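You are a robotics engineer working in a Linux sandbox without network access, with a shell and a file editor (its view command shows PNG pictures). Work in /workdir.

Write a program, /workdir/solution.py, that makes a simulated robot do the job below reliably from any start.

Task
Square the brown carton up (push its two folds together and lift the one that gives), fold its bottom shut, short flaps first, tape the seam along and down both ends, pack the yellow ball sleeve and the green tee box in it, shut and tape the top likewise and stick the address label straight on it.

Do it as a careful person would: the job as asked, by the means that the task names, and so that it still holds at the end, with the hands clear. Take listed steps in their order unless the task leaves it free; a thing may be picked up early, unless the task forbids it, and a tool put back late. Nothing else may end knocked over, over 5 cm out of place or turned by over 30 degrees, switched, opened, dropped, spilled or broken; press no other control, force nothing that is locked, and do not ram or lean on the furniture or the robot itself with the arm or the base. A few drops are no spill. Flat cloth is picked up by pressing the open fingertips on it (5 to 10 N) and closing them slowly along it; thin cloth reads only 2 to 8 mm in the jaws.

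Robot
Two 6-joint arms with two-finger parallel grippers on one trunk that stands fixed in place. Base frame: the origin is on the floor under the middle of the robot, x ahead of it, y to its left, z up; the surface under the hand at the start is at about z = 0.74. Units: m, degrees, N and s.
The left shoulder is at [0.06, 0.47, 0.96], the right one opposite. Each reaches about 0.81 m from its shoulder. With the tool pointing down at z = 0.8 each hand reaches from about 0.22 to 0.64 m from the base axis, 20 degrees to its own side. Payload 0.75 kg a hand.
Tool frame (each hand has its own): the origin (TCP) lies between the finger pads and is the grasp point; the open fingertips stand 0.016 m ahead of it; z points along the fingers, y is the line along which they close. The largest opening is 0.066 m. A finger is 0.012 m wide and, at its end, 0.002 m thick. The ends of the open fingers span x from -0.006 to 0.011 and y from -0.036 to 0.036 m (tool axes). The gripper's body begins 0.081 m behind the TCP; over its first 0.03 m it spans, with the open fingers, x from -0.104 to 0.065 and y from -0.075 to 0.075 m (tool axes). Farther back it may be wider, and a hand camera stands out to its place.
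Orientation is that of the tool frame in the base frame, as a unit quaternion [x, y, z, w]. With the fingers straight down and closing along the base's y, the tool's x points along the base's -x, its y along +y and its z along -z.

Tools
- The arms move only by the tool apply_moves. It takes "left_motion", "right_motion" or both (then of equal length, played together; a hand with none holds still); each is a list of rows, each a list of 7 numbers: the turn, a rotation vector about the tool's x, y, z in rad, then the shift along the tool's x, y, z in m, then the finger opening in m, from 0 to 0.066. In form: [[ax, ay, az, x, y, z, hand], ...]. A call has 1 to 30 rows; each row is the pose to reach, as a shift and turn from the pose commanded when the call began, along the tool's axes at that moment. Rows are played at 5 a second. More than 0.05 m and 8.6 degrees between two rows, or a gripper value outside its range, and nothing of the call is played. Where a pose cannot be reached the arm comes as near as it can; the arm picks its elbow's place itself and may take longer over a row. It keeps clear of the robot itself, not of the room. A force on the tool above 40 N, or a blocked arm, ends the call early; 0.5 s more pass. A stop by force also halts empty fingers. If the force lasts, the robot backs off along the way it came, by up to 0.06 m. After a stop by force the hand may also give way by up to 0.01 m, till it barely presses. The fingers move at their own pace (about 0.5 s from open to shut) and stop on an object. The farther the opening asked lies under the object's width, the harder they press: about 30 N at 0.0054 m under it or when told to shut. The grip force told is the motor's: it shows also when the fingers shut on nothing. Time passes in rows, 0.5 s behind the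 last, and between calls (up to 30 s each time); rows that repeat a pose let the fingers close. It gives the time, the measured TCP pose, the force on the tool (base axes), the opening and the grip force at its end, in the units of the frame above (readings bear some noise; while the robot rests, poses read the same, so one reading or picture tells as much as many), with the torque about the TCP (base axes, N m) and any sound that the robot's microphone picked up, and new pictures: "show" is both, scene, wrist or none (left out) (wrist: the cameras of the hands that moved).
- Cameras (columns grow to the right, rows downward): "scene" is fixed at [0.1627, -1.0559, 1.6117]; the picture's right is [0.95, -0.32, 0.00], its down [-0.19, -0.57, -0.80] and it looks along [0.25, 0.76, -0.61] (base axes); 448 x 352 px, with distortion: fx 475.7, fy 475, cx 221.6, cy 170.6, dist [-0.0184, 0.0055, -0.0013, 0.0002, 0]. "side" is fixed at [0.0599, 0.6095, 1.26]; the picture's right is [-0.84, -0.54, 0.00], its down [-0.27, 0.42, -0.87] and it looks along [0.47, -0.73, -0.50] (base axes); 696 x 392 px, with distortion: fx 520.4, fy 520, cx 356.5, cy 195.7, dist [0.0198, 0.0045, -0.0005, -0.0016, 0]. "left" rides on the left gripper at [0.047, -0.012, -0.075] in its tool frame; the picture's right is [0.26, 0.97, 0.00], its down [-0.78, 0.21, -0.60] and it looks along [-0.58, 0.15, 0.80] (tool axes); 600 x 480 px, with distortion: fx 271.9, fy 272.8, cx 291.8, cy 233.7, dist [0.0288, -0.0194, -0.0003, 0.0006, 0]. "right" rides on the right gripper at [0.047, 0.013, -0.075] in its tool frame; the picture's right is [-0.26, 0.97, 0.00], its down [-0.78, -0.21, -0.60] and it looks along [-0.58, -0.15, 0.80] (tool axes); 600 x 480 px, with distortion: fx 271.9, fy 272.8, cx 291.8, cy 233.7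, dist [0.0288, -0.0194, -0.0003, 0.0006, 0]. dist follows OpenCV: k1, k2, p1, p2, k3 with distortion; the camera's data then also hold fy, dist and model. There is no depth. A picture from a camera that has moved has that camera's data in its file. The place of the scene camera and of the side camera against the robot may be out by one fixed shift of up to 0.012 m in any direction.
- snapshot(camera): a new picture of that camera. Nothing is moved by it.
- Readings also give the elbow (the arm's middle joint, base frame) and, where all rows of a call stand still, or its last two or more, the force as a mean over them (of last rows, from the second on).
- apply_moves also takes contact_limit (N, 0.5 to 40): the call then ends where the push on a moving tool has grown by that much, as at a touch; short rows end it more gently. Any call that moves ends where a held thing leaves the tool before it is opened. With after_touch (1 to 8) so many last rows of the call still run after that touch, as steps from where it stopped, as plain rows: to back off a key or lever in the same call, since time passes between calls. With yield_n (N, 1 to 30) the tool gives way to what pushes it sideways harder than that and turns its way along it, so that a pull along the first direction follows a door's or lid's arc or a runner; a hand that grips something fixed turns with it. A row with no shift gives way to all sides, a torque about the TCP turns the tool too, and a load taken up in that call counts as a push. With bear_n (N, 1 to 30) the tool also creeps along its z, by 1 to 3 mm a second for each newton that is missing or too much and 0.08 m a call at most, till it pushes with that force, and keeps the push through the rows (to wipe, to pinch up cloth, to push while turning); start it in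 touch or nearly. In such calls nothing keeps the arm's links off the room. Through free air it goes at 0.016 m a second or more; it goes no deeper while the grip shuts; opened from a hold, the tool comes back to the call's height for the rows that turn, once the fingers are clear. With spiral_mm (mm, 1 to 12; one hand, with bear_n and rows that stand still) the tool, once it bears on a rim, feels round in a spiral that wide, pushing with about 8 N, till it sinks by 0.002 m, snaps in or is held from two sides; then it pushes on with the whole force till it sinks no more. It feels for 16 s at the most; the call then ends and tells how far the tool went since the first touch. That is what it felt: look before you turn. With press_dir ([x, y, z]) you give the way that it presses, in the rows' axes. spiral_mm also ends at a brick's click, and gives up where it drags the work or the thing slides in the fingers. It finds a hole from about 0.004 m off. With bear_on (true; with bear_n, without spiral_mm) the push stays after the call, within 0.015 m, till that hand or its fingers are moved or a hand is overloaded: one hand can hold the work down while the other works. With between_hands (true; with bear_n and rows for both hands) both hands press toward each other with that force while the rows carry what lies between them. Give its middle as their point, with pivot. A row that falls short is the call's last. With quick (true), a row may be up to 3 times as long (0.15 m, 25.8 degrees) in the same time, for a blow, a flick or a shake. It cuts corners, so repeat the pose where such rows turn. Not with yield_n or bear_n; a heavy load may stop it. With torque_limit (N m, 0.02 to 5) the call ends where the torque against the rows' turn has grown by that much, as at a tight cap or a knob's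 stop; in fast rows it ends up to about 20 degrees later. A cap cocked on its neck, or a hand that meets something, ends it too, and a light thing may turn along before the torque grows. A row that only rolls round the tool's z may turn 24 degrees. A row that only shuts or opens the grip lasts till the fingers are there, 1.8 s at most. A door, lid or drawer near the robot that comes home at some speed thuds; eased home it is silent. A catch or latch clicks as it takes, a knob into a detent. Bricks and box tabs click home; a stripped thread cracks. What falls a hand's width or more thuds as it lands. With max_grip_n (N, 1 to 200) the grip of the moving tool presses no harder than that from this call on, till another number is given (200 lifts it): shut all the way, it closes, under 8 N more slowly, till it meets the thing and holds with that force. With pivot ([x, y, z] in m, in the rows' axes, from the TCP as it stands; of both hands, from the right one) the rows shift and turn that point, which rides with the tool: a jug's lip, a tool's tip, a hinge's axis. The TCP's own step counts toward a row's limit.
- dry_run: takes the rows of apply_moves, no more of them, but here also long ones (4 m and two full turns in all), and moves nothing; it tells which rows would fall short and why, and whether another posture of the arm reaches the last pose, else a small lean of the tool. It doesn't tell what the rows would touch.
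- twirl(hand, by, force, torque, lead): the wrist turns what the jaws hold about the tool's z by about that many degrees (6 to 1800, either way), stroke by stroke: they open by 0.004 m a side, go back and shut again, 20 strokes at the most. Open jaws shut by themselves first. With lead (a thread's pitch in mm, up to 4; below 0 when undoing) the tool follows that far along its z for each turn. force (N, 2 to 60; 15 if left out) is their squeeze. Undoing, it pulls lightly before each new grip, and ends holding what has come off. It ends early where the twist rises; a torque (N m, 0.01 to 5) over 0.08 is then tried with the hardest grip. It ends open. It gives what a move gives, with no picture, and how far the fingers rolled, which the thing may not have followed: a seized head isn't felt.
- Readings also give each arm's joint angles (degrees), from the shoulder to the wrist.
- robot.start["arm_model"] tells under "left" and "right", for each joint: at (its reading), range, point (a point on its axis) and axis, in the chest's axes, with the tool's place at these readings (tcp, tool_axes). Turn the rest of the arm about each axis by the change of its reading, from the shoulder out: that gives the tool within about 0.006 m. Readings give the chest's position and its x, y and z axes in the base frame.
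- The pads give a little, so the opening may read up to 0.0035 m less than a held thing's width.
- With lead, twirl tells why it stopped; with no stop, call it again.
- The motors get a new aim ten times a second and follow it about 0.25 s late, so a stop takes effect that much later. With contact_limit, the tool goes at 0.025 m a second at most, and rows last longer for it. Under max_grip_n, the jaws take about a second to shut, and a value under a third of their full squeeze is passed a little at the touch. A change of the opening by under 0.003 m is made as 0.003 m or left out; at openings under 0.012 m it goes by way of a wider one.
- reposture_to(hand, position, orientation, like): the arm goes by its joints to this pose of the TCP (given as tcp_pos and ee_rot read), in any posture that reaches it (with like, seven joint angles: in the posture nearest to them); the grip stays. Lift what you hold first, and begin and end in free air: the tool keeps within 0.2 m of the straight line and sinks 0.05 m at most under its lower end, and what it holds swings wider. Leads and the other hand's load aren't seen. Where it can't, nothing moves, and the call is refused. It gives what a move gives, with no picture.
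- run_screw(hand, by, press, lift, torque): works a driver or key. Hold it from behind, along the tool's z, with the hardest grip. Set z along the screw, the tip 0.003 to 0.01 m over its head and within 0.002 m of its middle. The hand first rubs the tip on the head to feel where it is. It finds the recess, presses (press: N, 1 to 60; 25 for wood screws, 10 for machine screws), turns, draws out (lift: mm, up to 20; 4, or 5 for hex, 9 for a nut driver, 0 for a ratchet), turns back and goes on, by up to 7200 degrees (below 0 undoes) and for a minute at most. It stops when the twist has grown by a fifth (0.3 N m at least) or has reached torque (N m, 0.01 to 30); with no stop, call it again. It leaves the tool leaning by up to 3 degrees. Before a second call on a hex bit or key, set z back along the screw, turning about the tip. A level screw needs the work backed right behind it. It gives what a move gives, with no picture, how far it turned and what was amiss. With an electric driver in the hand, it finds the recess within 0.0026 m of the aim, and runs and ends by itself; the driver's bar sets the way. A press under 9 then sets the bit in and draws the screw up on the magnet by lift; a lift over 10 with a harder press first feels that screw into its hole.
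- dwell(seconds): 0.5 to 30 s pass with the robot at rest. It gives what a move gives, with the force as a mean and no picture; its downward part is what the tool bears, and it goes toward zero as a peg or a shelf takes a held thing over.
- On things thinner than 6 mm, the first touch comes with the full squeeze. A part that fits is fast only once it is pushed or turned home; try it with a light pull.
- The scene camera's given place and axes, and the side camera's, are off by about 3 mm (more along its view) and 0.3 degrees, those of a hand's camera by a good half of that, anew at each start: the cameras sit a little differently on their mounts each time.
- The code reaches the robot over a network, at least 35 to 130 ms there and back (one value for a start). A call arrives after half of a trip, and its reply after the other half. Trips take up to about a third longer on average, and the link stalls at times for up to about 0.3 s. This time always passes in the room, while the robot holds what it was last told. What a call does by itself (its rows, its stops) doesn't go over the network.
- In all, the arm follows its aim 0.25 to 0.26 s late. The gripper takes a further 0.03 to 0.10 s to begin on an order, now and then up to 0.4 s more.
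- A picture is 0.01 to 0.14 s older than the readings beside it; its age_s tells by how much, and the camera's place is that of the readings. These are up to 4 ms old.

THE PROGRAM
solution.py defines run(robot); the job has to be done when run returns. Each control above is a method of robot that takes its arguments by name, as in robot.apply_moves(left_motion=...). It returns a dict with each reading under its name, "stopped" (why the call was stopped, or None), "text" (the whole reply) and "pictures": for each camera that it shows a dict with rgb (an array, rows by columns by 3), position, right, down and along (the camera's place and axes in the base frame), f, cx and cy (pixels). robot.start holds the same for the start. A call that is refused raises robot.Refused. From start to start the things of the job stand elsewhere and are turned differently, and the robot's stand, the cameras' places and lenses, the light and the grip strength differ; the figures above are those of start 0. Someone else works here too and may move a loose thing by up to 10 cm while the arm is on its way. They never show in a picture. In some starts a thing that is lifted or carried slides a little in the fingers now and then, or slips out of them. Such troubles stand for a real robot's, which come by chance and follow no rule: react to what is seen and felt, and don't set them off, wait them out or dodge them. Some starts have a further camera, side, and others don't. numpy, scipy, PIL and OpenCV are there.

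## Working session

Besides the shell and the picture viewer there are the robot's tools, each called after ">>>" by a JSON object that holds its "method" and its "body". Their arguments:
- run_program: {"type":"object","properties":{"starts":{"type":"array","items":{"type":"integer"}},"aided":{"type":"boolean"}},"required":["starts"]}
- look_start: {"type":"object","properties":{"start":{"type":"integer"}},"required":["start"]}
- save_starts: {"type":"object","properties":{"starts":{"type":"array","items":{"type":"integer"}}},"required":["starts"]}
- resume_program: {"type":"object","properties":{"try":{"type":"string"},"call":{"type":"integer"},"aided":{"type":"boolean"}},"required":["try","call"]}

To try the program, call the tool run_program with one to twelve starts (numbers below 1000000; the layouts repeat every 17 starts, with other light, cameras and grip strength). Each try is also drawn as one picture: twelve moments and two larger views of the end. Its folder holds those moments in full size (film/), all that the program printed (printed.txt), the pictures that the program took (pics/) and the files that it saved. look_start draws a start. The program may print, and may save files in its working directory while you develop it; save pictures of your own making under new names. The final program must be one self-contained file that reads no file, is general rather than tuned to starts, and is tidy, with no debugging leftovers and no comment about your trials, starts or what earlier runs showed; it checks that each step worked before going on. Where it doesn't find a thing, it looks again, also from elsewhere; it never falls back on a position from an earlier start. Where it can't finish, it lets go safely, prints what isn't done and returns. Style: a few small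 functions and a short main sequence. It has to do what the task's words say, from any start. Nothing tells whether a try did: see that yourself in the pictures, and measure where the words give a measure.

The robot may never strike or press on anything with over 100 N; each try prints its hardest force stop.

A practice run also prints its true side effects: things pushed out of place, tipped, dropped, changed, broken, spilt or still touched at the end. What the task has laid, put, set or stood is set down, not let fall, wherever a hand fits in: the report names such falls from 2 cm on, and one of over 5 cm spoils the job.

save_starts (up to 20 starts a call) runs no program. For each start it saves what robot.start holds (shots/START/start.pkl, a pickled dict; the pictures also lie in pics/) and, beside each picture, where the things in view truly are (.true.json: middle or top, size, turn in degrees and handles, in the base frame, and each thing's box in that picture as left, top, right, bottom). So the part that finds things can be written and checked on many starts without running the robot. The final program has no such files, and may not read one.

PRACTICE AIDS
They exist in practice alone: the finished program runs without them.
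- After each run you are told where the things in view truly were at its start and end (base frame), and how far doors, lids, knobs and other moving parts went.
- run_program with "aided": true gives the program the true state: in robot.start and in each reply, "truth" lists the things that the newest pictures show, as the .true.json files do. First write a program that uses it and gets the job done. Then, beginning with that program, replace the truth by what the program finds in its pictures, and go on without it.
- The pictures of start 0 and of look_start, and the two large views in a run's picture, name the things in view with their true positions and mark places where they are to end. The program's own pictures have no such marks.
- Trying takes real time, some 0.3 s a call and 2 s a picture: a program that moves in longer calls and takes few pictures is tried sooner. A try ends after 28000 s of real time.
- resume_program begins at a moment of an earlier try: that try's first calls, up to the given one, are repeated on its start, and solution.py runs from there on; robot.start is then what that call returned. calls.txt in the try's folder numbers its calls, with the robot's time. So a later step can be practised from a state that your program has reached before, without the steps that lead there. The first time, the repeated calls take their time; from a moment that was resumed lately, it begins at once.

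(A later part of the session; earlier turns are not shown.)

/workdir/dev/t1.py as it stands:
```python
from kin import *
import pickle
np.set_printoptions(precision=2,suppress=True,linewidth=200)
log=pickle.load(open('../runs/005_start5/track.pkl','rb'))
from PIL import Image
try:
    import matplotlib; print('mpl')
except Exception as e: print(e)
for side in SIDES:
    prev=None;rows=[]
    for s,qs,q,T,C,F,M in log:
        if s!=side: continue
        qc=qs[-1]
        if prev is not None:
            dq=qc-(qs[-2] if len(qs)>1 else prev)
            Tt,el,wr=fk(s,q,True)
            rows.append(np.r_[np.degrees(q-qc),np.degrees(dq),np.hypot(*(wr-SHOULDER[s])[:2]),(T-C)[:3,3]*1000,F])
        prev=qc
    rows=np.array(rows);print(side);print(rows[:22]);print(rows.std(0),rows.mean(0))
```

```bash
cd /workdir && ls runs | tr '\n' ' '; sed -n '/^def run/,$p' runs/070_start13/solution.py; cat dev/box.py; cat new/t1.py new/off.py new/mock0.py
```

```text
002_start5 003_start5 004_start1 005_start5 006_start8 007_start12 008_start10 009_start10 010_start12 010_start13 011_start13 012_start13 013_start13 014_start13 015_start13 016_start13 017_start13 018_start13 019_start13 020_start13 021_start13 022_start13 023_start13 024_start13 025_start13 026_start13 027_start13 028_start13 029_start13 030_start13 031_start13 032_start13 033_start13 034_start13 035_start13 036_start13 037_start13 038_start13 039_start13 040_start13 041_start13 042_start13 043_start13 044_start13 045_start13 046_start13 047_start13 048_start13 049_start13 050_start13 051_start13 052_start13 053_start13 054_start13 055_start13 056_start13 057_start13 058_start13 059_start13 060_start13 061_start13 062_start13 063_start13 064_start13 065_start13 066_start13 067_start13 068_start13 069_start13 070_start13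 071_start13 071_start16 071_start2 071_start5 072_start13 072_start16 072_start4 072_start5 072_start9 def run(robot):
    r = Rig(robot); known(r, 13)
    le, ri = r.arms
    ri.repose(ri.goal); le.repose(le.goal)
    box = tstand(r); r.world.pop("address label", None)
    G = on_label(20, 15, -1)
    le.cargo = carried(inv(G) @ pose(-0.015 * Z), [(np.eye(4), np.array([0.048, 0.03, 0.02]))])
    slide(r, box, 0.08 * Y); box.T = moved(box.T, 0.08 * Y); box = again(r, box); r.world.pop('address label', None)
    P = box.T @ pose([0, 0.039, HEIGHT / 2 + CARD], rot(Z, 180))
    held = np.array([0.015 - LABEL[0] / 2, 0, 0])
    def hand(z, pitch=8.0):
        back = 0.08 - np.sqrt(0.08 ** 2 - min(z, 0.04) ** 2)
        return P @ pose(held + [back, 0, z], rot(Y, pitch)) @ pose(-held) @ G
    le.begin(lambda: [hand(0.09), hand(0.004)])
    for z in (0.06, 0.045, 0.035, 0.02, 0.01, 0.005):
        le.move(hand(z), step=0.005); tl(r, z, P, ("side", "left") if z in (0.035, 0.005) else ("side",))
    le.cargo = []
    pad = lambda lean, k, x, z: P @ tool(np.array([x, 0, z]), tilt(-X, lean), y=k * Y)
    o = ri.begin(lambda *o: [pad(*o, 0.03, 0.05), pad(*o, 0.03, 0), pad(*o, -0.045, 0)], product((25, 35), (1, -1)))
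    ri.jaws(0.024); ri.move(pad(*o, 0.03, 0.01))
    off = ri.press(-6 * Z, pad(*o, 0.03, 0.003)); tl(r, "pressed", P); rep(ri)
    ri.move(moved(pad(*o, 0.015, 0.003), off), step=0.005); tl(r, "wiped", P); rep(ri)
    le.move(moved(le.aim, 0.004 * Z), moved(le.aim, 0.004 * Z), grip=0.008); tl(r, "open", P, ("side", "left"))
    le.shift(-0.03 * P[:3, 0], step=0.004); tl(r, "back", P, ("side", "left"))
    le.shift(-0.05 * P[:3, 0] + 0.05 * Z); tl(r, "away", P, ("side", "left"))
    ri.move(moved(pad(*o, -0.045, 0.003), off), step=0.005); tl(r, "wiped", P); rep(ri)
    lift_off(ri); tl(r, "done", P, ("side", "right", "left"))
    ri.travel(HOME); le.travel(HOME); tl(r, "home", P, ("side", "scene"))


LENGTH, WIDTH, HEIGHT, FLAP, CARD = 0.21, 0.15, 0.101, 0.0755, 0.003


class Carton:
    """T lies at its middle, x along the seam, z to the upper flaps. Its sides are 0 and 1 (+x, -x), 2 and 3 (+y, -y)."""

    def __init__(self, T, skew=90.0, upper=(0, 0, 0, 0), lower=(0, 0, 0, 0)):
        self.T, self.skew, self.upper, self.lower = T, skew, list(upper), list(lower)

    def wall(self, side):
        """A frame at the middle of a wall's inner face: x along it, y inward."""
        e = heading(self.skew)
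        p, d = ((LENGTH / 2 * X, e), (-LENGTH / 2 * X, -e), (WIDTH / 2 * e, -X), (-WIDTH / 2 * e, X))[side]
        return self.T @ pose(p, axes(Z, x=d))

    def hinge(self, side, fold=0.0, up=1):
        """A flap's frame: x along its crease, z along the flap to its end, y to its inner side."""
        return self.wall(side) @ pose(up * (HEIGHT / 2 - 0.004 * (side < 2)) * Z, rot(Y, 90 - 90 * up) @ rot(X, -fold))

    def boxes(self, without=None):
        out = []
        for side, half in enumerate((WIDTH / 2, WIDTH / 2, LENGTH / 2, LENGTH / 2)):
            out += carried(self.wall(side), [block([-half, -CARD, -HEIGHT / 2], [half, 0, HEIGHT / 2])])
            flap = [block([0.004 * (side < 2) - half, -CARD, 0], [half - 0.004 * (side < 2), 0, FLAP])]
            out += carried(self.hinge(side, self.lower[side], -1), flap)
            if side != without:
                out += carried(self.hinge(side, self.upper[side]), flap)
        return out
exec(open('off.py').read())
GT=pickle.load(open('/tmp/gt.pkl','rb'))
def report(tag,n,views,things,truth,rig):
    P=np.array([(t.T@t.wall(2))[:3,3] if k==0 else t.T[:3,3] for k,t in enumerate(things)])
    Q=np.array([truth[{'carton':'brown carton','tape gun':'red tape gun'}.get(t.name,t.name)]['centre'] for t in things])
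    a,b=(P[:3]-P[:3].mean(0))@[1,1j,0],(Q[:3]-Q[:3].mean(0))@[1,1j,0]; R=rot(Z,np.degrees(np.angle((b*a.conj()).sum())))
    W=pose((Q[:3].mean(0)-R@P[:3].mean(0))*[1,1,0],R)
    hv=[v for v in views if v.camera.arm]
    E=np.array([np.r_[(W@v.T@inv(v.camera.mount)-G@inv(v.camera.mount))[:3,3]*1000,angle(W@v.T,G)] for v,G in zip(hv,GT[n])])
    print(n,tag,'gauge',(at(W,[.4,-.05,0])-[.4,-.05,0])[:2]*1000,'%.2f'%bearing(R[:,0]),'tcp rms',np.sqrt((E**2).mean(0)),'mean',E.mean(0)[:3],'things',((at(W,P)-Q)[:,:2]*1000).round().tolist())
for n in map(int, sys.argv[1:]):
    t0=time.time(); rig, shots, truth = load(n)
    cal=Calibration(rig,shots); views=cal.roughly()
    for c in rig.cameras: balance(c, views)
    c=Carton(); c.T=pose(R=axes(-X,x=Y))
    things=[c,cuboid('yellow ball sleeve',YELLOW,[.135,.046,.046]),cuboid('green tee box',GREEN,[.095,.05,.03]),cuboid('label feeder',SLATE,[.094,.12,.075]),tape_gun()]
    for k,t in enumerate(things):
        t.T[:2,3]=0.55,-0.1; t.grounded()
        things[k],share=found(views,t,(0.35,0.8,np.pi/2 if k<4 else np.pi),SLIDING,[])
    report('rough',n,views,things,truth,rig); t1=time.time()
    views=cal.finely(things[:3]); t2=time.time()
    res=[refine(views,t,SLIDING,[]) for t in things]; things=[r[0] for r in res]
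    report('fine ',n,views,things,truth,rig); print('   shares',np.round([r[1] for r in res],2),'t %.0f %.0f %.0f'%(t1-t0,t2-t1,time.time()-t2))
    near=table_edge(views,np.array([grid([x],np.arange(-0.5,0.25,0.01)) for x in np.arange(0.18,0.42,0.002)]),X)
    left=table_edge(views,np.array([grid(np.arange(near+0.02,near+0.4,0.01),[y]) for y in np.arange(0.2,0.9,0.002)]),Y)
    print('   edges %.3f %.3f'%(near,left),'clutter',[(corners([b]).min(0),corners([b]).max(0)) for b in clutter(cal.matches.places(views))])
    pickle.dump((views,things,truth),open(f'/tmp/v{n}.pkl','wb')) if 0 else None
    sheet([draw(v,things,0.66) for v in views[::2]+views[-3::2]],5)
"""Offline helpers: load the code base, replay survey pickles."""
import pickle, sys, time, glob
for f in sorted(glob.glob('/workdir/new/[a-f]_*.py')): exec(compile(open(f).read(), f, 'exec'))
np.set_printoptions(suppress=True, linewidth=200, precision=2)
class Rob: pass
def load(n, run='072'):
    tr, out = pickle.load(open(f'/workdir/runs/{run}_start{n}/cal.pkl','rb'))
    k = 14 if run == '071' else 22
    rob = Rob(); rob.start = dict(out[k][2], pictures={c: p for c, p, s, t in out[k:]})
    rig = Rig(rob); shots = []; truth = {}
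    for c, p, s, t in out:
        rig.last = s; cam = next(x for x in rig.cameras if x.name == c)
        shots.append((rig.view(cam).develop(p), cam.arm.q if cam.arm else None))
        truth.update({x['name']: x for x in t})
    return rig, shots, truth
def draw(view, things, scale=1.0, mask=True):
    im = view.rgb.copy()
    if mask: im[view.free == 0] = (im[view.free == 0] * 0.6 + [0, 0, 90]).astype(np.uint8)
    for t in things:
        o, l, px, out = outline(view, t.looks(), [])
        for p in px: cv2.circle(im, tuple(np.round(p).astype(int)), 1, (255, 0, 255), -1)
    return cv2.resize(im, None, fx=scale, fy=scale, interpolation=cv2.INTER_AREA if scale < 1 else cv2.INTER_CUBIC)
def sheet(ims, cols=4, out='/workdir/v/a.png'):
    h = max(i.shape[0] for i in ims); w = max(i.shape[1] for i in ims)
    M = np.zeros(((len(ims) + cols - 1) // cols * h, cols * w, 3), np.uint8)
    for k, i in enumerate(ims): M[k // cols * h:k // cols * h + i.shape[0], k % cols * w:k % cols * w + i.shape[1]] = i
    cv2.imwrite(out, M[..., ::-1])
import pickle, numpy as np, time, os
from scipy.spatial.transform import Rotation as Rot
G={}; exec(compile(open('/workdir/solution.py').read(),'solution.py','exec'),G)
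st=pickle.load(open('/workdir/shots/13/start.pkl','rb')); st.setdefault('truth',[]); os.chdir('/tmp')
class R:
    class Refused(Exception): pass
    start=st; s=dict(st); n=0
    def reposture_to(s,hand,position,orientation,like):
        s.n+=1; s.s=dict(s.s); s.s[hand+'_tcp_pos']=position; s.s[hand+'_ee_rot']=orientation; s.s[hand+'_joint angles']=like; return s.s
    def dwell(s,seconds): return s.s
    def snapshot(s,camera): return dict(pictures=st['pictures'])
r=R(); t=time.time(); G['run'](r); print(r.n,time.time()-t)
```

```bash
cd /workdir && cat dev/aid.py dev/mock.py last.sh dev/t8.py; python3 dev/t8.py 2>&1 | tail -40; cat shots/13/pics/*scene.true.json | head -c 5000
```

```text
LOG = open("log.txt", "w")
np.set_printoptions(suppress=True, linewidth=200)
KNOWN = {13: ([0.78, 0.81, -0.69, -0.96, -2.52, 4.66], [-0.61, 0.43, -0.93, 1.72, 1.03, -1.19])}


def print(*a):
    import builtins
    builtins.print(*a, file=LOG, flush=True)


def known(r, k):
    for arm, o in zip((r.left, r.right), KNOWN[k]):
        arm.offset = np.radians(o); arm.goal = arm.q


def truth(r, name):
    for src in (getattr(r, "shot", {}), r.last, r.robot.start):
        for t in src.get("truth", []):
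            if t["name"] == name:
                return t


def tcarton(r):
    """Box frame (x along the front wall to the left fold, y front to back, z bottom to top), if square."""
    d = {t["name"][13:]: t for t in r.last["truth"] if t["name"].startswith("brown carton")}
    H = -unit(next((d[n + " wall"]["axis"] for n in ("right", "back", "left") if n + " wall" in d), None) or
              next(Z * (d[""]["centre"][2] - t["centre"][2]) * (1 if "top" in n else -1) for n, t in d.items() if "flap" in n))
    L = -heading(d['']['yaw'])
    R = axes(H, x=L)
    return pose(np.array(d[""]["centre"]) + 0.0765 * R[:, 1], R)


def tstate(r, tag=""):
    d = {t["name"]: t for t in r.last.get("truth", [])}
    a = lambda n: "%4s" % (round(d["brown carton " + n]["now"], 1 if "wall" in n else None) if "brown carton " + n in d else "-")
    c = d.get("brown carton", {})
    print(tag, "t=%.0f" % r.last["time"], "walls", a("right wall"), a("left wall"),
          "| bot LRFB", *[a(w + " bottom flap") for w in ("left", "right", "front", "back")],
          "| top", *[a(w + " top flap") for w in ("left", "right", "front", "back")], c.get("centre"), c.get("yaw"), c.get("tilt"))


def rep(a, tag=""):
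    T, C = a.tcp, a.aim
    print(tag, a.side[0], "pos", T[:3, 3].round(3), "err", ((T - C)[:3, 3] * 1000).round(0),
          np.degrees(rotvec(T[:3, :3] @ C[:3, :3].T)).round(0), "F", a.force.round(0), "w", a.width, "q", np.degrees(a.q).round(0))


DATA = []
_play = Rig.play


def _logged(self, paths, grips=None, **o):
    why = _play(self, paths, grips, **o)
    if not why and "bear_n" not in o:
        for a in paths:
            DATA.append(dict(side=a.side, qc=ik(a.side, a.sent, a.q), q=a.q - a.offset, F=a.force, M=np.array(a.reading("ft_torque")), way=a.way, load=a.load))
        import pickle; pickle.dump(DATA, open("data.pkl", "wb"))
    return why


Rig.play = _logged


_init = Rig.__init__


def _saved(self, robot):
    import pickle
    if type(robot).__name__ != "R":
        open("begin.txt", "w").write(repr({k: v for k, v in robot.start.items() if k != "pictures"}))
    _init(self, robot)


Rig.__init__ = _saved


def tworld(r):
    for src in (r.robot.start, r.last, getattr(r, "shot", {})):
        for t in src.get("truth", []):
            if t["name"] in ("yellow ball sleeve", "green tee box", "label feeder", "red tape gun", "address label"):
                r.world[t["name"]] = [(pose(t["centre"], rot(Z, t["yaw"])), np.array(t["size"]) / 2)]
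    r.world["leaflet"] = [block([0.76, -0.5, 0.74], [0.95, 0.3, 1.005])]


def tstand(r):
    """The standing carton's frame (x to the left, z up), its skew, and its upper and lower flaps."""
    look(r); B = tcarton(r); th = wall(r)
    d = {t["name"][13:]: t for t in r.last["truth"] if t["name"].startswith("brown carton")}
    c = at(B, [-0.075 / np.tan(np.radians(th)) * np.sin(np.radians(th)), -0.075 + 0.075 * np.sin(np.radians(th)), 0])
    up = np.sign(B[2, 2]); sx = np.sign(B[1, 0])
    C = pose(c, axes(up * B[:3, 2], x=sx * B[:3, 0]))
    sy = np.sign(C[:3, 1] @ B[:3, 1])
    skew = 180 - th if sx * sy > 0 else th
    names = ["left", "right"][::int(sx)] + ["back", "front"][::int(sy)]
    ang = lambda w: [d.get(f"{n} {w} flap", {}).get("now", 0) for n in names]
    upper, lower = (ang("top"), ang("bottom"))[::int(up)]
    box = Carton(C, skew, upper, lower)
    tworld(r); r.world["carton"] = box.boxes()
    return box


def again(r, box):
    return box if type(r.robot).__name__ == "R" else tstand(r)


def quiet(f):
    return lambda r, *a: a[-1] if type(r.robot).__name__ == "R" else f(r, *a)
"""Kinematics-only stand-in: python3 mock.py <start.pkl>; runs ../solution.py to catch errors."""
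import sys, pickle, copy, os, numpy as np
from scipy.spatial.transform import Rotation as Rot
src = open('/workdir/solution.py').read()
st = eval(open(sys.argv[1] + '/begin.txt').read()); st['pictures'] = pickle.load(open('/workdir/shots/13/start.pkl', 'rb'))['pictures']
os.makedirs('/tmp/mock', exist_ok=True); os.chdir('/tmp/mock')
G = {}; exec(compile(src, 'solution.py', 'exec'), G)
class R:
    mock = True
    class Refused(Exception): pass
    def __init__(s): s.start = st; s.s = dict(st); s.s['stopped'] = None; s.s['text'] = ''; s.n = 0
    def T(s, h): return G['pose'](s.s[h + '_tcp_pos'], Rot.from_quat(s.s[h + '_ee_rot']).as_matrix())
    def put(s, h, T, near):
        q = G['ik'](h, T, np.radians(np.delete(near, 2)))
        if q is None: print('MOCK: unreachable', h, T[:3, 3]); return
        s.s[h + '_tcp_pos'] = T[:3, 3].tolist(); s.s[h + '_ee_rot'] = Rot.from_matrix(T[:3, :3]).as_quat().tolist(); s.s[h + '_joint angles'] = np.insert(np.degrees(q), 2, 0).tolist()
    def out(s, dt): s.s['time'] += dt; s.n += 1; return dict(s.s)
    def apply_moves(s, **k):
        for h in ('left', 'right'):
            if h + '_motion' in k:
                T0 = s.T(h); n = len(k[h + '_motion'])
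                for w in k[h + '_motion']:
                    s.put(h, T0 @ G['pose'](w[3:6], Rot.from_rotvec(w[:3]).as_matrix()), s.s[h + '_joint angles']); s.s[h + '_width'] = max(w[6], 0.003)
        return s.out(0.5 + n / 5)
    def reposture_to(s, hand, position, orientation, like): s.put(hand, G['pose'](position, Rot.from_quat(orientation).as_matrix()), like); return s.out(2)
    def snapshot(s, camera): return dict(pictures={camera: st['pictures'].get(camera) or next(iter(st['pictures'].values()), None)}, truth=st.get('truth'))
    def dwell(s, seconds): return s.out(seconds)
r = R()
try: G['run'](r); print('MOCK ok', r.n, 'calls', round(r.s['time'] - st['time']), 's')
except Exception:
    import traceback; print(''.join(traceback.format_exc().splitlines(True)[-9:])); print(''.join(open('log.txt').readlines()[-4:]))
#!/bin/bash
# usage: last.sh [pattern] [cols] [scale]  -> prints log of the newest run, montage of pics in v/a.png
cd /workdir; d=$(ls -d runs/* | sort | tail -1); echo $d
grep -v "^travel" $d/log.txt 2>/dev/null | cut -c1-220 | tail -${N:-70}; tail -8 $d/printed.txt | cut -c1-200
f=$(ls $d/pics/*.png | grep -v /000_ | grep -E "${1:-.}"); [ -n "$f" ] && python3 mont.py v/a.png ${2:-3} ${3:-0.8} $f
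exec(open('kin.py').read()+open('vis.py').read())
import pickle, json, glob
ims=[]
for s in range(17):
    st=pickle.load(open(f'../shots/{s}/start.pkl','rb'))
    tr={}
    for f in glob.glob(f'../shots/{s}/pics/*.true.json'):
        d=json.load(open(f)); d=d if isinstance(d,list) else d.get('things', d)
        for t in d: tr[t['name']]=t
    g=lambda n:(("%4d %4d %4d"%(tr[n]['centre'][0]*1000,tr[n]['centre'][1]*1000,tr[n]['yaw'])) if n in tr else "   -    -    -")
    print("%2d"%s,'side' if 'side' in st['pictures'] else '    ','| box',g('brown carton'),'| slv',g('yellow ball sleeve'),'| tee',g('green tee box'),'| fdr',g('label feeder'),'| lbl',g('address label'),'| gun',g('red tape gun'))
    v=View(st['pictures']['scene'])
    xs=np.arange(1.0,0.1,-0.005); ys=np.arange(0.75,-0.85,-0.005)
    P=np.stack(np.broadcast_arrays(xs[:,None],ys[None,:],0.74),-1)
    im=sample(v.rgb,v.project(P)).copy()
    for y in np.arange(-0.6,0.7,0.2): cv2.line(im,(int((0.75-y)/0.005),0),(int((0.75-y)/0.005),180),(0,0,255) if abs(y)>.01 else (255,0,0),1)
    for x in (0.2,0.4,0.6,0.8): cv2.line(im,(0,int((1-x)/0.005)),(320,int((1-x)/0.005)),(0,0,255),1)
    cv2.putText(im,str(s),(2,14),0,0.5,(255,255,0),1); ims.append(im)
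ims+= [ims[0]*0]*3
cv2.imwrite('../v/a.png',np.vstack([np.hstack(ims[i:i+4]) for i in range(0,20,4)])[...,::-1])
print([k for k in tr if 'carton' not in k], tr['address label'], tr.get('label feeder'))
Traceback (most recent call last):
  File "/workdir/dev/t8.py", line 1, in <module>
    exec(open('kin.py').read()+open('vis.py').read())
         ~~~~^^^^^^^^^^
FileNotFoundError: [Errno 2] No such file or directory: 'kin.py'
{"time_s": 0.0, "things": [{"name": "brown carton", "centre": [0.48, -0.225, 0.742], "size": [0.21, 0.101, 0.004], "yaw": -90.0, "tilt": 0, "foot_top_z": [0.74, 0.743]}, {"name": "yellow ball sleeve", "centre": [0.494, 0.112, 0.763], "size": [0.135, 0.046, 0.046], "yaw": -171.0, "tilt": 0, "foot_top_z": [0.74, 0.786], "box": [174, 129, 204, 146]}, {"name": "brown carton inside", "top": [0.435, -0.225, 0.818], "size": [0.198, 0.138], "yaw": -90.0}, {"name": "green tee box", "centre": [0.455, -0.009, 0.755], "size": [0.095, 0.05, 0.03], "yaw": 73.0, "tilt": 0, "foot_top_z": [0.74, 0.77], "box": [171, 147, 191, 177]}, {"name": "address label", "centre": [0.601, 0.03, 0.815], "size": [0.06, 0.095, 0.0], "yaw": -90.0, "tilt": 0, "foot_top_z": [0.814, 0.816], "box": [211, 118, 243, 137]}, {"name": "brown carton back bottom flap", "centre": [0.391, -0.375, 0.751], "handles": [[0.361, -0.409, 0.751]], "moves": "turns", "axis": [0.0, -1.0, 0.0], "pivot": [0.429, -0.375, 0.751], "now": 0.0, "shut_open": [90.0, 0.0], "box": [165, 236, 222, 326]}, {"name": "brown carton front bottom flap", "centre": [0.391, -0.225, 0.742], "handles": [[0.361, -0.191, 0.742]], "moves": "turns", "axis": [0.0, 1.0, 0.0], "pivot": [0.429, -0.225, 0.742], "now": 0.0, "shut_open": [90.0, 0.0], "box": [154, 201, 196, 265]}, {"name": "brown carton left bottom flap", "centre": [0.395, -0.195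, 0.748], "handles": [[0.365, -0.219, 0.749]], "moves": "turns", "axis": [0.0, -1.0, 0.03], "pivot": [0.433, -0.195, 0.748], "now": 0.0, "shut_open": [90.0, 0.0], "box": [155, 193, 196, 243]}, {"name": "brown carton right bottom flap", "centre": [0.395, -0.405, 0.744], "handles": [[0.365, -0.381, 0.744]], "moves": "turns", "axis": [0.0, 1.0, -0.03], "pivot": [0.433, -0.405, 0.744], "now": -0.0, "shut_open": [90.0, 0.0], "box": [187, 315, 222, 326]}, {"name": "brown carton back wall", "centre": [0.48, -0.375, 0.751], "moves": "turns", "axis": [-1.0, 0.0, 0.0], "pivot": [0.48, -0.48, 0.749], "now": 178.0, "shut_open": [90.0, 0.0], "box": [196, 225, 269, 316]}, {"name": "brown carton left wall", "centre": [0.48, -0.195, 0.748], "moves": "turns", "axis": [-1.0, 0.0, 0.0], "pivot": [0.48, -0.27, 0.749], "now": 2.0, "shut_open": [90.0, 0.0], "box": [183, 185, 234, 234]}, {"name": "brown carton right wall", "centre": [0.48, -0.405, 0.744], "moves": "turns", "axis": [-1.0, 0.0, 0.0], "pivot": [0.48, -0.33, 0.743], "now": 2.0, "shut_open": [90.0, 0.0], "box": [223, 303, 267, 317]}, {"name": "brown carton back top flap", "centre": [0.569, -0.375, 0.751], "handles": [[0.599, -0.375, 0.751]], "moves": "turns", "axis": [0.0, 1.0, 0.0], "pivot": [0.531, -0.375, 0.751], "now": 0.0, "shut_open": [90.0, 0.0], "box": [236, 218, 301, 300]}, {"name": "brown carton left top flap", "centre": [0.565, -0.195, 0.748], "handles": [[0.595, -0.195, 0.748]], "moves": "turns", "axis": [0.0, 1.0, -0.03], "pivot": [0.527, -0.195, 0.748], "now": 0.0, "shut_open": [90.0, 0.0], "box": [217, 179, 262, 225]}, {"name": "brown carton front top flap", "centre": [0.569, -0.225, 0.742], "handles": [[0.599, -0.225, 0.742]], "moves": "turns", "axis": [0.0, -1.0, 0.0], "pivot": [0.531, -0.225, 0.742], "now": 0.0, "shut_open":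 [90.0, 0.0], "box": [235, 180, 263, 226]}, {"name": "brown carton right top flap", "centre": [0.565, -0.405, 0.744], "handles": [[0.595, -0.405, 0.744]], "moves": "turns", "axis": [0.0, -1.0, 0.03], "pivot": [0.527, -0.405, 0.744], "now": -0.0, "shut_open": [90.0, 0.0], "box": [269, 291, 299, 301]}]}
```

View /workdir/v/layouts.png

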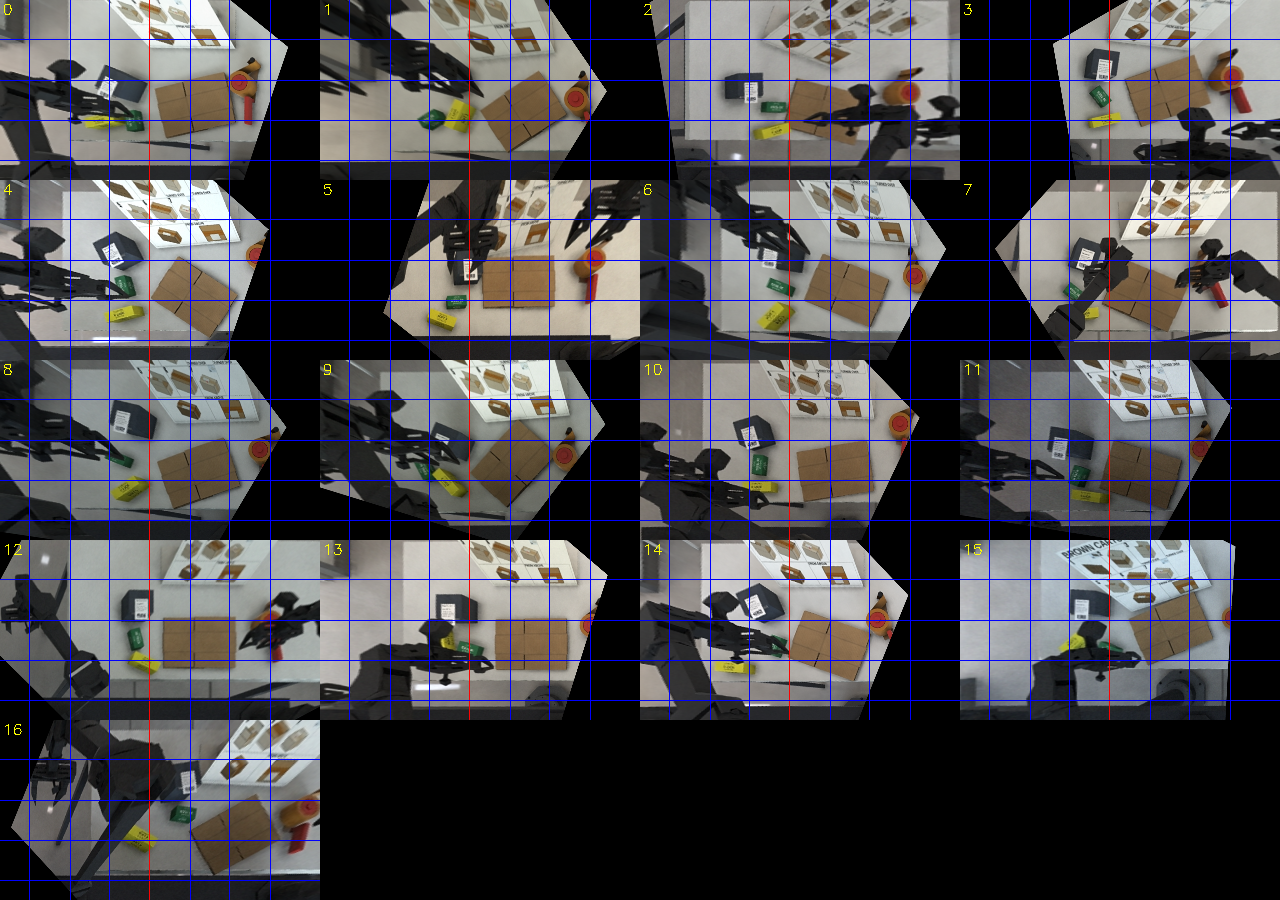

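```bash
cd /workdir/dev && python3 t8.py 2>&1 | cut -c1-400; cd ..; for r in 017_start13 021_start13 022_start13 025_start13 052_start13 054_start13 059_start13 060_start13 062_start13 067_start13; do echo "== $r"; sed -n '/^def run/,/^$/p' runs/$r/solution.py | cut -c1-200; done
```

```text
 0 side | box  458 -162  -77 | slv  391  181  102 | tee  393   55    9 | fdr    -    -    - | lbl  525   99 -116 | gun    -    -    -
 1 side | box  398 -217  -58 | slv  407    9  156 | tee  398  155  121 | fdr  590   33  -75 | lbl  556   24  -75 | gun  435 -581   14
 2 side | box  462 -100 -105 | slv  345  113  105 | tee  462   95   88 | fdr  558  265  -89 | lbl  522  264  -89 | gun    -    -    -
 3 side | box  513 -203  -71 | slv  392   49  103 | tee  508   63   39 | fdr    -    -    - | lbl  613   77  -98 | gun    -    -    -
 4 side | box  461 -156 -123 | slv  330  104  106 | tee  466  112   16 | fdr    -    -    - | lbl  589   95  -63 | gun    -    -    -
 5 side | box  482 -173  -90 | slv  285  143 -111 | tee  378   68   93 | fdr  524   19  -87 | lbl  489   18  -87 | gun    -    -    -
 6 side | box  478 -213 -112 | slv  314   39  -45 | tee  459   28   68 | fdr    -    -    - | lbl  562   -1  -99 | gun    -    -    -
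 7 side | box  456 -105 -114 | slv  322  142   96 | tee  432  183   52 | fdr    -    -    - | lbl  567  150 -108 | gun    -    -    -
 8 side | box  400 -174  -71 | slv  339   72  125 | tee  491  137 -112 | fdr  659   38 -103 | lbl  624   46 -103 | gun    -    -    -
 9 side | box  431 -163  -44 | slv  385   72   43 | tee  450  198 -152 | fdr  568   51 -113 | lbl  536   65 -113 | gun    -    -    -
10 side | box  440 -148  -81 | slv  368  134   90 | tee  479  145  175 | fdr  620  148  -73 | lbl  586  138  -73 | gun    -    -    -
11 side | box  453  -85 -107 | slv  318   71   82 | tee  419  137  -20 | fdr  564  146 -100 | lbl  529  152 -100 | gun    -    -    -
12 side | box    -    -    - | slv  369   38 -115 | tee  491   74 -166 | fdr    -    -    - | lbl  601   80  -90 | gun    -    -    -
13 side | box  480 -225  -90 | slv  494  112 -171 | tee  455   -9   73 | fdr    -    -    - | lbl  601   30  -90 | gun    -    -    -
14 side | box  502 -132 -110 | slv  363  241   85 | tee  470   51  -20 | fdr    -    -    - | lbl  628   82  -66 | gun    -    -    -
15 side | box  524 -236  -68 | slv  484  138  -47 | tee  446  -11   65 | fdr    -    -    - | lbl  628   60  -93 | gun  562 -633    0
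16 side | box  383 -335  -61 | slv  389   79 -120 | tee  513 -139   81 | fdr    -    -    - | lbl  604  -99  -81 | gun    -    -    -
['yellow ball sleeve', 'green tee box', 'address label'] {'name': 'address label', 'centre': [0.604, -0.099, 0.815], 'size': [0.06, 0.095, 0.0], 'yaw': -81.0, 'tilt': 0, 'foot_top_z': [0.814, 0.816]} None
== 017_start13
def run(robot):
    r = Rig(robot); known(r, 13)
    le, ri = r.left, r.right
    park(r, "green tee box", [0.36, 0.29]); park(r, "yellow ball sleeve", [0.48, 0.27])
    drag(r, np.array([-0.07, 0.14, 0]))
    kl, kr = 45, 38
    B = tcarton(r)
    L, H = B[:3, 0], B[:3, 2]
    hinge = at(B, [-0.105, -0.075, 0]); fold = at(B, [0.105, -0.075, 0])
    TL = tool(fold + 0.008 * L - 0.002 * Z, tilt(-L, kl), H)
    def TR(th, off=0.0, rad=0.15):
        t = np.radians(th)
        return tool(hinge + rad * (-L * np.cos(t) + Z * np.sin(t)) + (off - 0.005) * L + 0.002 * Z, tilt(L, kr), -L)
    le.goto(moved(TL, 0.12 * Z)); ri.goto(moved(TR(0, -0.012), 0.12 * Z)); le.jaws(0)
    r.both(moved(TL, 0.02 * Z), moved(TR(0, -0.012), 0.02 * Z))
    r.both(moved(TL, -0.002 * Z), TR(0, -0.012), step=0.005); rep(le); rep(ri)
    r.both(moved(le.aim, -0.01 * L), TR(0, 0.003), step=0.005); rep(le); rep(ri); tstate(r)
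    r.both(moved(le.aim, -0.02 * L), TR(0, 0.035), step=0.005); rep(le); rep(ri); tstate(r)
    for th in (3, 6, 10, 20):
        ri.move(TR(th, 0.035), step=0.005); tstate(r, th)
    rep(le); rep(ri); r.picture("side")
    r.both(moved(TL, -0.008 * L), TR(35, 0.01, 0.145), step=0.01); tstate(r, 35); rep(le); rep(ri)
    for top in (90, 105, 115):
        for th in range(50, top + 1, 5 if top > 90 else 10):
            ri.move(TR(th, 0.0, 0.135), step=0.01)
        tstate(r, top); rep(ri); r.picture("side")
        ri.move(*[TR(th, -0.01, 0.135) for th in range(top, 29, -10)], step=0.01); tstate(r, "released")
        r.last = robot.dwell(seconds=10); r.picture("scene"); r.last["truth"] = r.shot["truth"]; tstate(r, "10 s")
    r.picture("side")
== 021_start13
def run(robot):
    r = Rig(robot); known(r, 13)
    look(r); drag(r, np.array([-0.035, -0.02, 0]))
    open_up(r)
    bend(r, 148)
== 022_start13
def run(robot):
    r = Rig(robot); known(r, 13)
    open_up(r)
    bend(r, 135, 0, True)
    bend(r, 135, 5)
    bend(r, 135, 25)
    robot_wait(r, 20); look(r, "20 s")
    bend(r, 145, 5)
== 025_start13
def run(robot):
    r = Rig(robot); known(r, 13)
    le, ri = r.arms
    look(r); ri.repose(ri.goal); ri.shift(0.08 * Z - 0.1 * Y); look(r)
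    stand_up(r, tcarton(r), wall(r), stand(0.44, -0.09))
== 052_start13
def run(robot):
    r = Rig(robot); known(r, 13)
    le, ri = r.arms
    ri.repose(ri.goal); le.repose(le.goal)
    box = tstand(r)
    fold_long(r, box, True)
    G = pose([0.524, -0.626, 0.769], rot(Z, 10)); station = (0.435, -0.03)
    box = again(r, box)
    grip = tape_strip(r, box, take_gun(r, G))
    put_gun(r, G, grip); lift_off(le); r.picture("scene")
    for by in (45, 90, 45):
        box = again2(r, box)
        turn(r, box, station, by)
    box = again2(r, box)
    if box.T[1, 0] < 0: box.T = box.T @ pose(0 * Z, rot(Z, 180))
    hold_shut(r, box)
    grip = tape_strip(r, box, take_gun(r, G))
    put_gun(r, G, grip); lift_off(le); r.picture("scene")
    box = again2(r, box)
    flip(r, box, station)
    r.picture("scene")

== 054_start13
def run(robot):
    r = Rig(robot); known(r, 13)
    le, ri = r.arms
    ri.repose(ri.goal)
    box = tstand(r)
    le.push = le.pushed = -16 * Z; le.way = np.zeros(6)
    G = pose([0.524, -0.626, 0.769], rot(Z, 10)); station = (0.435, -0.04)
    grip = tape_strip(r, box, take_gun(r, G))
    put_gun(r, G, grip); lift_off(le); r.picture("scene")
    C = box.T
    for by in (45, 90, 45):
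        turn(r, box, station, by)
    box = again(r, box)
    if box.T[1, 0] < 0: box.T = box.T @ pose(0 * Z, rot(Z, 180))
    hold_shut(r, box)
    grip = tape_strip(r, box, take_gun(r, G))
    put_gun(r, G, grip); lift_off(le); r.picture("scene")
    box = again(r, box)
    flip(r, box, station)
    r.picture("scene")
== 059_start13
def run(robot):
    r = Rig(robot); known(r, 13)
    le, ri = r.arms
    ri.repose(ri.goal); le.repose(le.goal)
    box = tstand(r)
    flip(r, box, (0.42, -0.03))
    r.picture("scene")
== 060_start13
def run(robot):
    r = Rig(robot); known(r, 13)
    le, ri = r.arms
    ri.repose(ri.goal); le.repose(le.goal)
    box = tstand(r)
    pack(r, le, box, "yellow ball sleeve", SLEEVE, 0.039, 9, 3)
    box = again(r, box)
    pack(r, le, box, "green tee box", TEES, -0.023, 0, 12)
    r.picture("scene"); r.picture("left")
== 062_start13
def run(robot):
    r = Rig(robot); known(r, 13)
    le, ri = r.arms
    le.grip = 0.054
    ri.repose(ri.goal)
    box = tstand(r)
    le.move(moved(le.aim, 0.05 * Z), moved(le.aim, [0, -0.015, 0.11]), moved(le.aim, [0, -0.015, 0.11]) @ pose(-0.06 * Z), step=0.015)
    hold(r, le, box, pose([0.41, 0.03, 0.792], axes(Z, x=Y))); let_go(le)
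    box = again(r, box)
    pack(r, le, box, "green tee box", TEES, -0.023, 0, 12)
    le.travel(HOME)
    box = again(r, box)
    shut(r, box, pose([0.42, -0.03, 0.792], axes(Z, x=Y)))
    r.picture("scene"); r.picture("left")
== 067_start13
def run(robot):
    r = Rig(robot); known(r, 13)
    le, ri = r.arms
    ri.repose(ri.goal); le.repose(le.goal)
    box = tstand(r)
    G = pose([0.524, -0.632, 0.769], rot(Z, 10)); station = (0.42, -0.04)
    for by in (90,):
        turn(r, box, station, by)
        print(box.T[:3, 3], bearing(box.T[:3, 0])); box = again(r, box); print(box.T[:3, 3], bearing(box.T[:3, 0]))
    if box.T[1, 0] < 0: box.T = box.T @ pose(0 * Z, rot(Z, 180))
    hold_shut(r, box)
    grip = tape_strip(r, box, take_gun(r, G))
    put_gun(r, G, grip); lift_off(le); le.travel(HOME); r.picture("scene"); look(r)
    t = truth(r, "address label")
    peek(le, np.array(t["centre"]), [tilt(X - Y, 50), tilt(X - 0.5 * Y, 60)], 0.13)
    peek(ri, np.array(t["centre"]) - 0.02 * X, [tilt(X + 2 * Y, 70), tilt(X + 3 * Y, 75)], 0.2)
```

```bash
cd /workdir; cat runs/022_start13/log.txt | cut -c1-170 | head -70; cat runs/025_start13/log.txt | cut -c1-170 | head -40
```

```text
 t=43 walls  2.0  2.0 | bot LRFB    0    0    0    0 | top    0    0    0    0 [0.41, -0.113, 0.742] -97.0 0
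 t=56 walls  2.0  2.0 | bot LRFB    0    0    0    0 | top    0    0    0    0 [0.409, -0.121, 0.742] -98.0 0
 l pos [ 0.416 -0.006  0.755] err [-8. -9.  3.] [-0. -0. -1.] F [-2. 22.  6.] w 0.0 q [  42.   53.   78. -115.  -40.  -15.]
 r pos [ 0.381 -0.385  0.759] err [ 3. -4.  2.] [ 0. -0. -1.] F [ -5. -22.  11.] w 0.0661 q [  -7.   29.  130.   66.   43. -147.]
20 t=59 walls 21.4 21.4 | bot LRFB    0    0    0    0 | top    0    0    0    0 [0.412, -0.121, 0.742] -97.0 0
 r pos [ 0.379 -0.374  0.81 ] err [ 1. -2.  2.] [ 0.  0. -0.] F [ -1. -19.   2.] w 0.0661 q [  -5.   19.  131.   58.   46. -135.]
40 t=61 walls 41.1 41.1 | bot LRFB    0    0    0    0 | top    0    0    0    0 [0.412, -0.121, 0.742] -97.0 0
60 t=63 walls 63.4 63.4 | bot LRFB    0    0    0    0 | top    0    0    0    0 [0.413, -0.122, 0.742] -97.0 0
75 t=64 walls 79.8 79.8 | bot LRFB    0    0    0    0 | top    0    0    0    0 [0.411, -0.124, 0.742] -98.0 0
88 t=66 walls 92.1 92.1 | bot LRFB    0    0    0    0 | top    0    0    0    0 [0.411, -0.124, 0.742] -97.0 0
 l pos [ 0.419 -0.005  0.754] err [-5. -8.  3.] [-0. -0. -1.] F [-0.  1.  1.] w 0.0 q [  42.   54.   77. -115.  -40.  -15.]
 r pos [ 0.394 -0.234  0.907] err [-1.  3.  1.] [ 0. -0.  1.] F [-4. -3.  4.] w 0.0659 q [ 19.   8. 120.  51.  46. -99.]
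held t=67 walls 92.4 92.4 | bot LRFB    0    0    0    0 | top    0    0    0    0 [0.411, -0.124, 0.742] -97.0 0
 r pos [ 0.394 -0.234  0.907] err [-1.  4.  0.] [ 0. -1.  1.] F [-5. -2.  9.] w 0.0655 q [ 20.   8. 119.  51.  46. -99.]
left on top t=77 walls 92.1 92.1 | bot LRFB    0    0    0    0 | top    0    0    0    0 [0.411, -0.124, 0.742] -97.0 0
 l pos [ 0.42  -0.055  0.912] err [-1. -1.  0.] [-0.  0. -0.] F [ 2. -0. 16.] w 0.0661 q [ 48.  47.  52.  31.  60. -61.]
right off t=79 walls 91.5 91.5 | bot LRFB    0    0    0    0 | top    0    0    0    0 [0.411, -0.124, 0.742] -97.0 0
right on top t=82 walls 91.9 91.9 | bot LRFB    0    0    0    0 | top    0    0    0    0 [0.412, -0.124, 0.742] -97.0 0
 r pos [ 0.401 -0.19   0.915] err [-1.  0.  2.] [0. 0. 0.] F [-4. -3. 16.] w 0.0652 q [ 32.  13. 104.  20.  52. -61.]
left off t=85 walls 92.5 92.5 | bot LRFB    0    0    0    0 | top    0    0    0    0 [0.412, -0.124, 0.742] -97.0 0
101 t=86 walls 102.3 102.3 | bot LRFB    0    0    0    0 | top    0    0    0    0 [0.412, -0.124, 0.742] -97.0 0
111 t=87 walls 112.3 112.3 | bot LRFB    0    0    0    0 | top    0    0    0    0 [0.412, -0.124, 0.742] -97.0 0
121 t=88 walls 122.4 122.4 | bot LRFB    0    0    0    0 | top    0    0    0    0 [0.412, -0.124, 0.742] -97.0 0
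131 t=90 walls 132.3 132.3 | bot LRFB    0    0    0    0 | top    2    0    0    0 [0.411, -0.124, 0.742] -97.0 0
135 t=91 walls 135.0 135.0 | bot LRFB    0    0    0    0 | top    1    0    0    0 [0.413, -0.124, 0.742] -96.0 0
 r pos [ 0.415 -0.089  0.871] err [-1.  1.  2.] [ 0. -0.  0.] F [-5. -5.  5.] w 0.0657 q [ 42.  29.  87.  17.  49. -50.]
back t=96 walls 81.4 81.4 | bot LRFB    0    0    0    0 | top    1    0    0    0 [0.411, -0.126, 0.742] -96.0 0
released t=97 walls 80.8 80.8 | bot LRFB    0    0    0    0 | top    1    0    0    0 [0.411, -0.126, 0.742] -96.0 0
right on top t=99 walls 81.6 81.6 | bot LRFB    0    0    0    0 | top    1    0    0    0 [0.411, -0.126, 0.742] -96.0 0
 r pos [ 0.4   -0.218  0.914] err [-2.  1.  3.] [0. 0. 0.] F [-5. -2. 18.] w 0.0657 q [ 29.  11. 107.  21.  52. -68.]
90 t=100 walls 91.9 91.9 | bot LRFB    0    0    0    0 | top    1    0    0    0 [0.411, -0.126, 0.742] -96.0 0
100 t=101 walls 102.0 102.0 | bot LRFB    0    0    0    0 | top    1    0    0    0 [0.411, -0.126, 0.742] -96.0 0
110 t=102 walls 111.5 111.5 | bot LRFB    0    0    0    0 | top    1    0    0    0 [0.411, -0.126, 0.742] -96.0 0
120 t=104 walls 121.6 121.6 | bot LRFB    0    0    0    0 | top    1    0    0    0 [0.411, -0.126, 0.742] -96.0 0
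130 t=105 walls 131.3 131.3 | bot LRFB    0    0    0    0 | top    1    0    0    0 [0.411, -0.126, 0.742] -96.0 0
135 t=106 walls 135.0 135.0 | bot LRFB    0    0    0    0 | top    1    0    0    0 [0.413, -0.124, 0.742] -96.0 0
 r pos [ 0.415 -0.089  0.871] err [-0.  1.  2.] [ 0.  0. -0.] F [-5. -5.  4.] w 0.0657 q [ 42.  29.  87.  18.  50. -52.]
back t=116 walls 82.3 82.3 | bot LRFB    0    0    0    0 | top    1    0    0    0 [0.412, -0.126, 0.742] -96.0 0
released t=117 walls 81.6 81.6 | bot LRFB    0    0    0    0 | top    1    0    0    0 [0.412, -0.126, 0.742] -96.0 0
right on top t=120 walls 82.7 82.7 | bot LRFB    0    0    0    0 | top    1    0    0    0 [0.412, -0.126, 0.742] -96.0 0
 r pos [ 0.401 -0.217  0.914] err [-1.  2.  3.] [ 0. -0. -0.] F [-2. -2. 17.] w 0.0659 q [ 29.  11. 107.  21.  52. -67.]
91 t=121 walls 93.0 93.0 | bot LRFB    0    0    0    0 | top    1    0    0    0 [0.412, -0.126, 0.742] -96.0 0
101 t=122 walls 102.9 102.9 | bot LRFB    0    0    0    0 | top    1    0    0    0 [0.412, -0.126, 0.742] -96.0 0
111 t=123 walls 112.8 112.8 | bot LRFB    0    0    0    0 | top    1    0    0    0 [0.412, -0.126, 0.742] -96.0 0
121 t=124 walls 122.7 122.6 | bot LRFB    0    0    0    0 | top    1    0    0    0 [0.412, -0.126, 0.742] -96.0 0
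131 t=126 walls 132.2 132.2 | bot LRFB    0    0    0    0 | top    1    0    0    0 [0.412, -0.126, 0.742] -96.0 0
135 t=127 walls 135.0 135.0 | bot LRFB    0    0    0    0 | top    1    0    0    0 [0.414, -0.124, 0.742] -96.0 0
 r pos [ 0.417 -0.089  0.871] err [2. 2. 2.] [ 0. -0. -0.] F [-1. -1.  2.] w 0.0661 q [ 42.  29.  87.  17.  49. -52.]
back t=157 walls 81.6 81.6 | bot LRFB    0    0    0    0 | top    1    0    0    0 [0.41, -0.127, 0.742] -95.0 0
released t=158 walls 81.1 81.1 | bot LRFB    0    0    0    0 | top    1    0    0    0 [0.41, -0.127, 0.742] -95.0 0
20 s t=179 walls 81.1 81.1 | bot LRFB    0    0    0    0 | top    1    0    0    0 [0.41, -0.127, 0.742] -95.0 0
right on top t=181 walls 82.2 82.2 | bot LRFB    0    0    0    0 | top    1    0    0    0 [0.41, -0.127, 0.742] -95.0 0
 r pos [ 0.401 -0.22   0.914] err [-0.  0.  3.] [ 0. -0. -0.] F [-2. -1. 16.] w 0.0657 q [ 28.  11. 107.  21.  52. -68.]
91 t=182 walls 92.8 92.8 | bot LRFB    0    0    0    0 | top    1    0    0    0 [0.41, -0.127, 0.742] -95.0 0
101 t=183 walls 103.3 103.3 | bot LRFB    0    0    0    0 | top    1    0    0    0 [0.41, -0.127, 0.742] -95.0 0
111 t=185 walls 113.1 113.1 | bot LRFB    0    0    0    0 | top    1    0    0    0 [0.41, -0.127, 0.742] -95.0 0
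121 t=186 walls 122.4 122.4 | bot LRFB    0    0    0    0 | top    1    0    0    0 [0.41, -0.127, 0.742] -95.0 0
131 t=187 walls 132.6 132.6 | bot LRFB    0    0    0    0 | top    1    0    0    0 [0.41, -0.127, 0.742] -95.0 0
141 t=188 walls 135.0 135.0 | bot LRFB    0    0    0    0 | top    1    0    0    0 [0.416, -0.112, 0.742] -95.0 0
145 t=189 walls 135.0 135.0 | bot LRFB    0    0    0    0 | top    1    0    0    0 [0.421, -0.102, 0.742] -94.0 0
 r pos [ 0.423 -0.072  0.871] err [ 8.  3. 22.] [ 2. -1. -1.] F [-4. -7. 19.] w 0.0661 q [ 43.  31.  84.  18.  48. -51.]
back t=201 walls 80.3 80.3 | bot LRFB    0    0    0    0 | top    1    0    0    0 [0.409, -0.122, 0.742] -93.0 0
released t=202 walls 80.2 80.2 | bot LRFB    0    0    0    0 | top    1    0    0    0 [0.409, -0.122, 0.742] -93.0 0
 t=202 walls 80.3 80.3 | bot LRFB    0    0    1    0 | top    1    0    0    0 [0.409, -0.118, 0.742] -92.0 0
 t=205 walls 80.3 80.3 | bot LRFB    0    0    -    0 | top    1    0    0    0 [0.409, -0.118, 0.742] -92.0 0
1 inf False
-1 0.10030461363727791 [ 93.  16. 142. -99.  71.  72.]
 r pos [ 0.293 -0.135  0.89 ] err [ 0. -0.  0.] [-0. -0.  0.] F [-1. -4.  3.] w 0.04 q [  80.   22.  136. -112.   67.   74.]
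at flap t=212 walls 80.3 80.3 | bot LRFB    0    0    1    0 | top    1    0    0    0 [0.409, -0.118, 0.742] -92.0 0
 r pos [ 0.294 -0.133  0.893] err [1. 2. 3.] [-1. -1.  1.] F [-2. -3.  8.] w 0.0083 q [  80.   22.  136. -112.   67.   73.]
gripped t=213 walls 80.9 80.9 | bot LRFB    0    0    1    2 | top    1    0    0    0 [0.409, -0.118, 0.742] -92.0 0
 r pos [ 0.372 -0.126  1.056] err [-0. -0. -2.] [-0. -0. -0.] F [ 0.  1. -4.] w 0.0025 q [ 61.  -4. 113. -59.  37.  -0.]
 t=217 walls 79.9 79.9 | bot LRFB    0    0    1   -1 | top    1    0    1    0 [0.377, -0.109, 0.865] -92.0 36
[[ 0.037  0.582  0.812  0.421]
 [ 0.999 -0.007 -0.04  -0.109]
 [-0.018  0.813 -0.582  0.927]]
 r pos [ 0.514 -0.112  1.024] err [-0. -0. -0.] [-0. -0. -0.] F [-8. -5. -4.] w 0.0025 q [ 33.  42.  34.  17.  92. -55.]
 t=220 walls 79.9 79.9 | bot LRFB    0    0    1   -2 | top    1    0    1    0 [0.365, -0.092, 0.903] -90.0 88
[[-0.01   0.999  0.04   0.442]
 [ 1.     0.01  -0.01  -0.091]
 [-0.01   0.04  -0.999  0.907]]
 r pos [ 0.514 -0.112  0.982] err [-1. -0.  2.] [ 0. -0. -0.] F [9. 5. 2.] w 0.0025 q [ 32.  40.  46.  17.  83. -58.]
 t=221 walls 80.0 80.0 | bot LRFB    0    0    1    0 | top    1    0    1    0 [0.362, -0.091, 0.867] -90.0 90
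[[-0.01   1.    -0.     0.438]
 [ 1.     0.01  -0.01  -0.09 ]
 [-0.01  -0.    -1.     0.868]]
let go t=224 walls 79.9 79.9 | bot LRFB    0    0    1    0 | top    1    0    2    0 [0.361, -0.092, 0.866] -89.0 90
[[-0.01   1.    -0.     0.438]
 [ 1.     0.01  -0.    -0.091]
 [ 0.     0.    -1.     0.866]]
```

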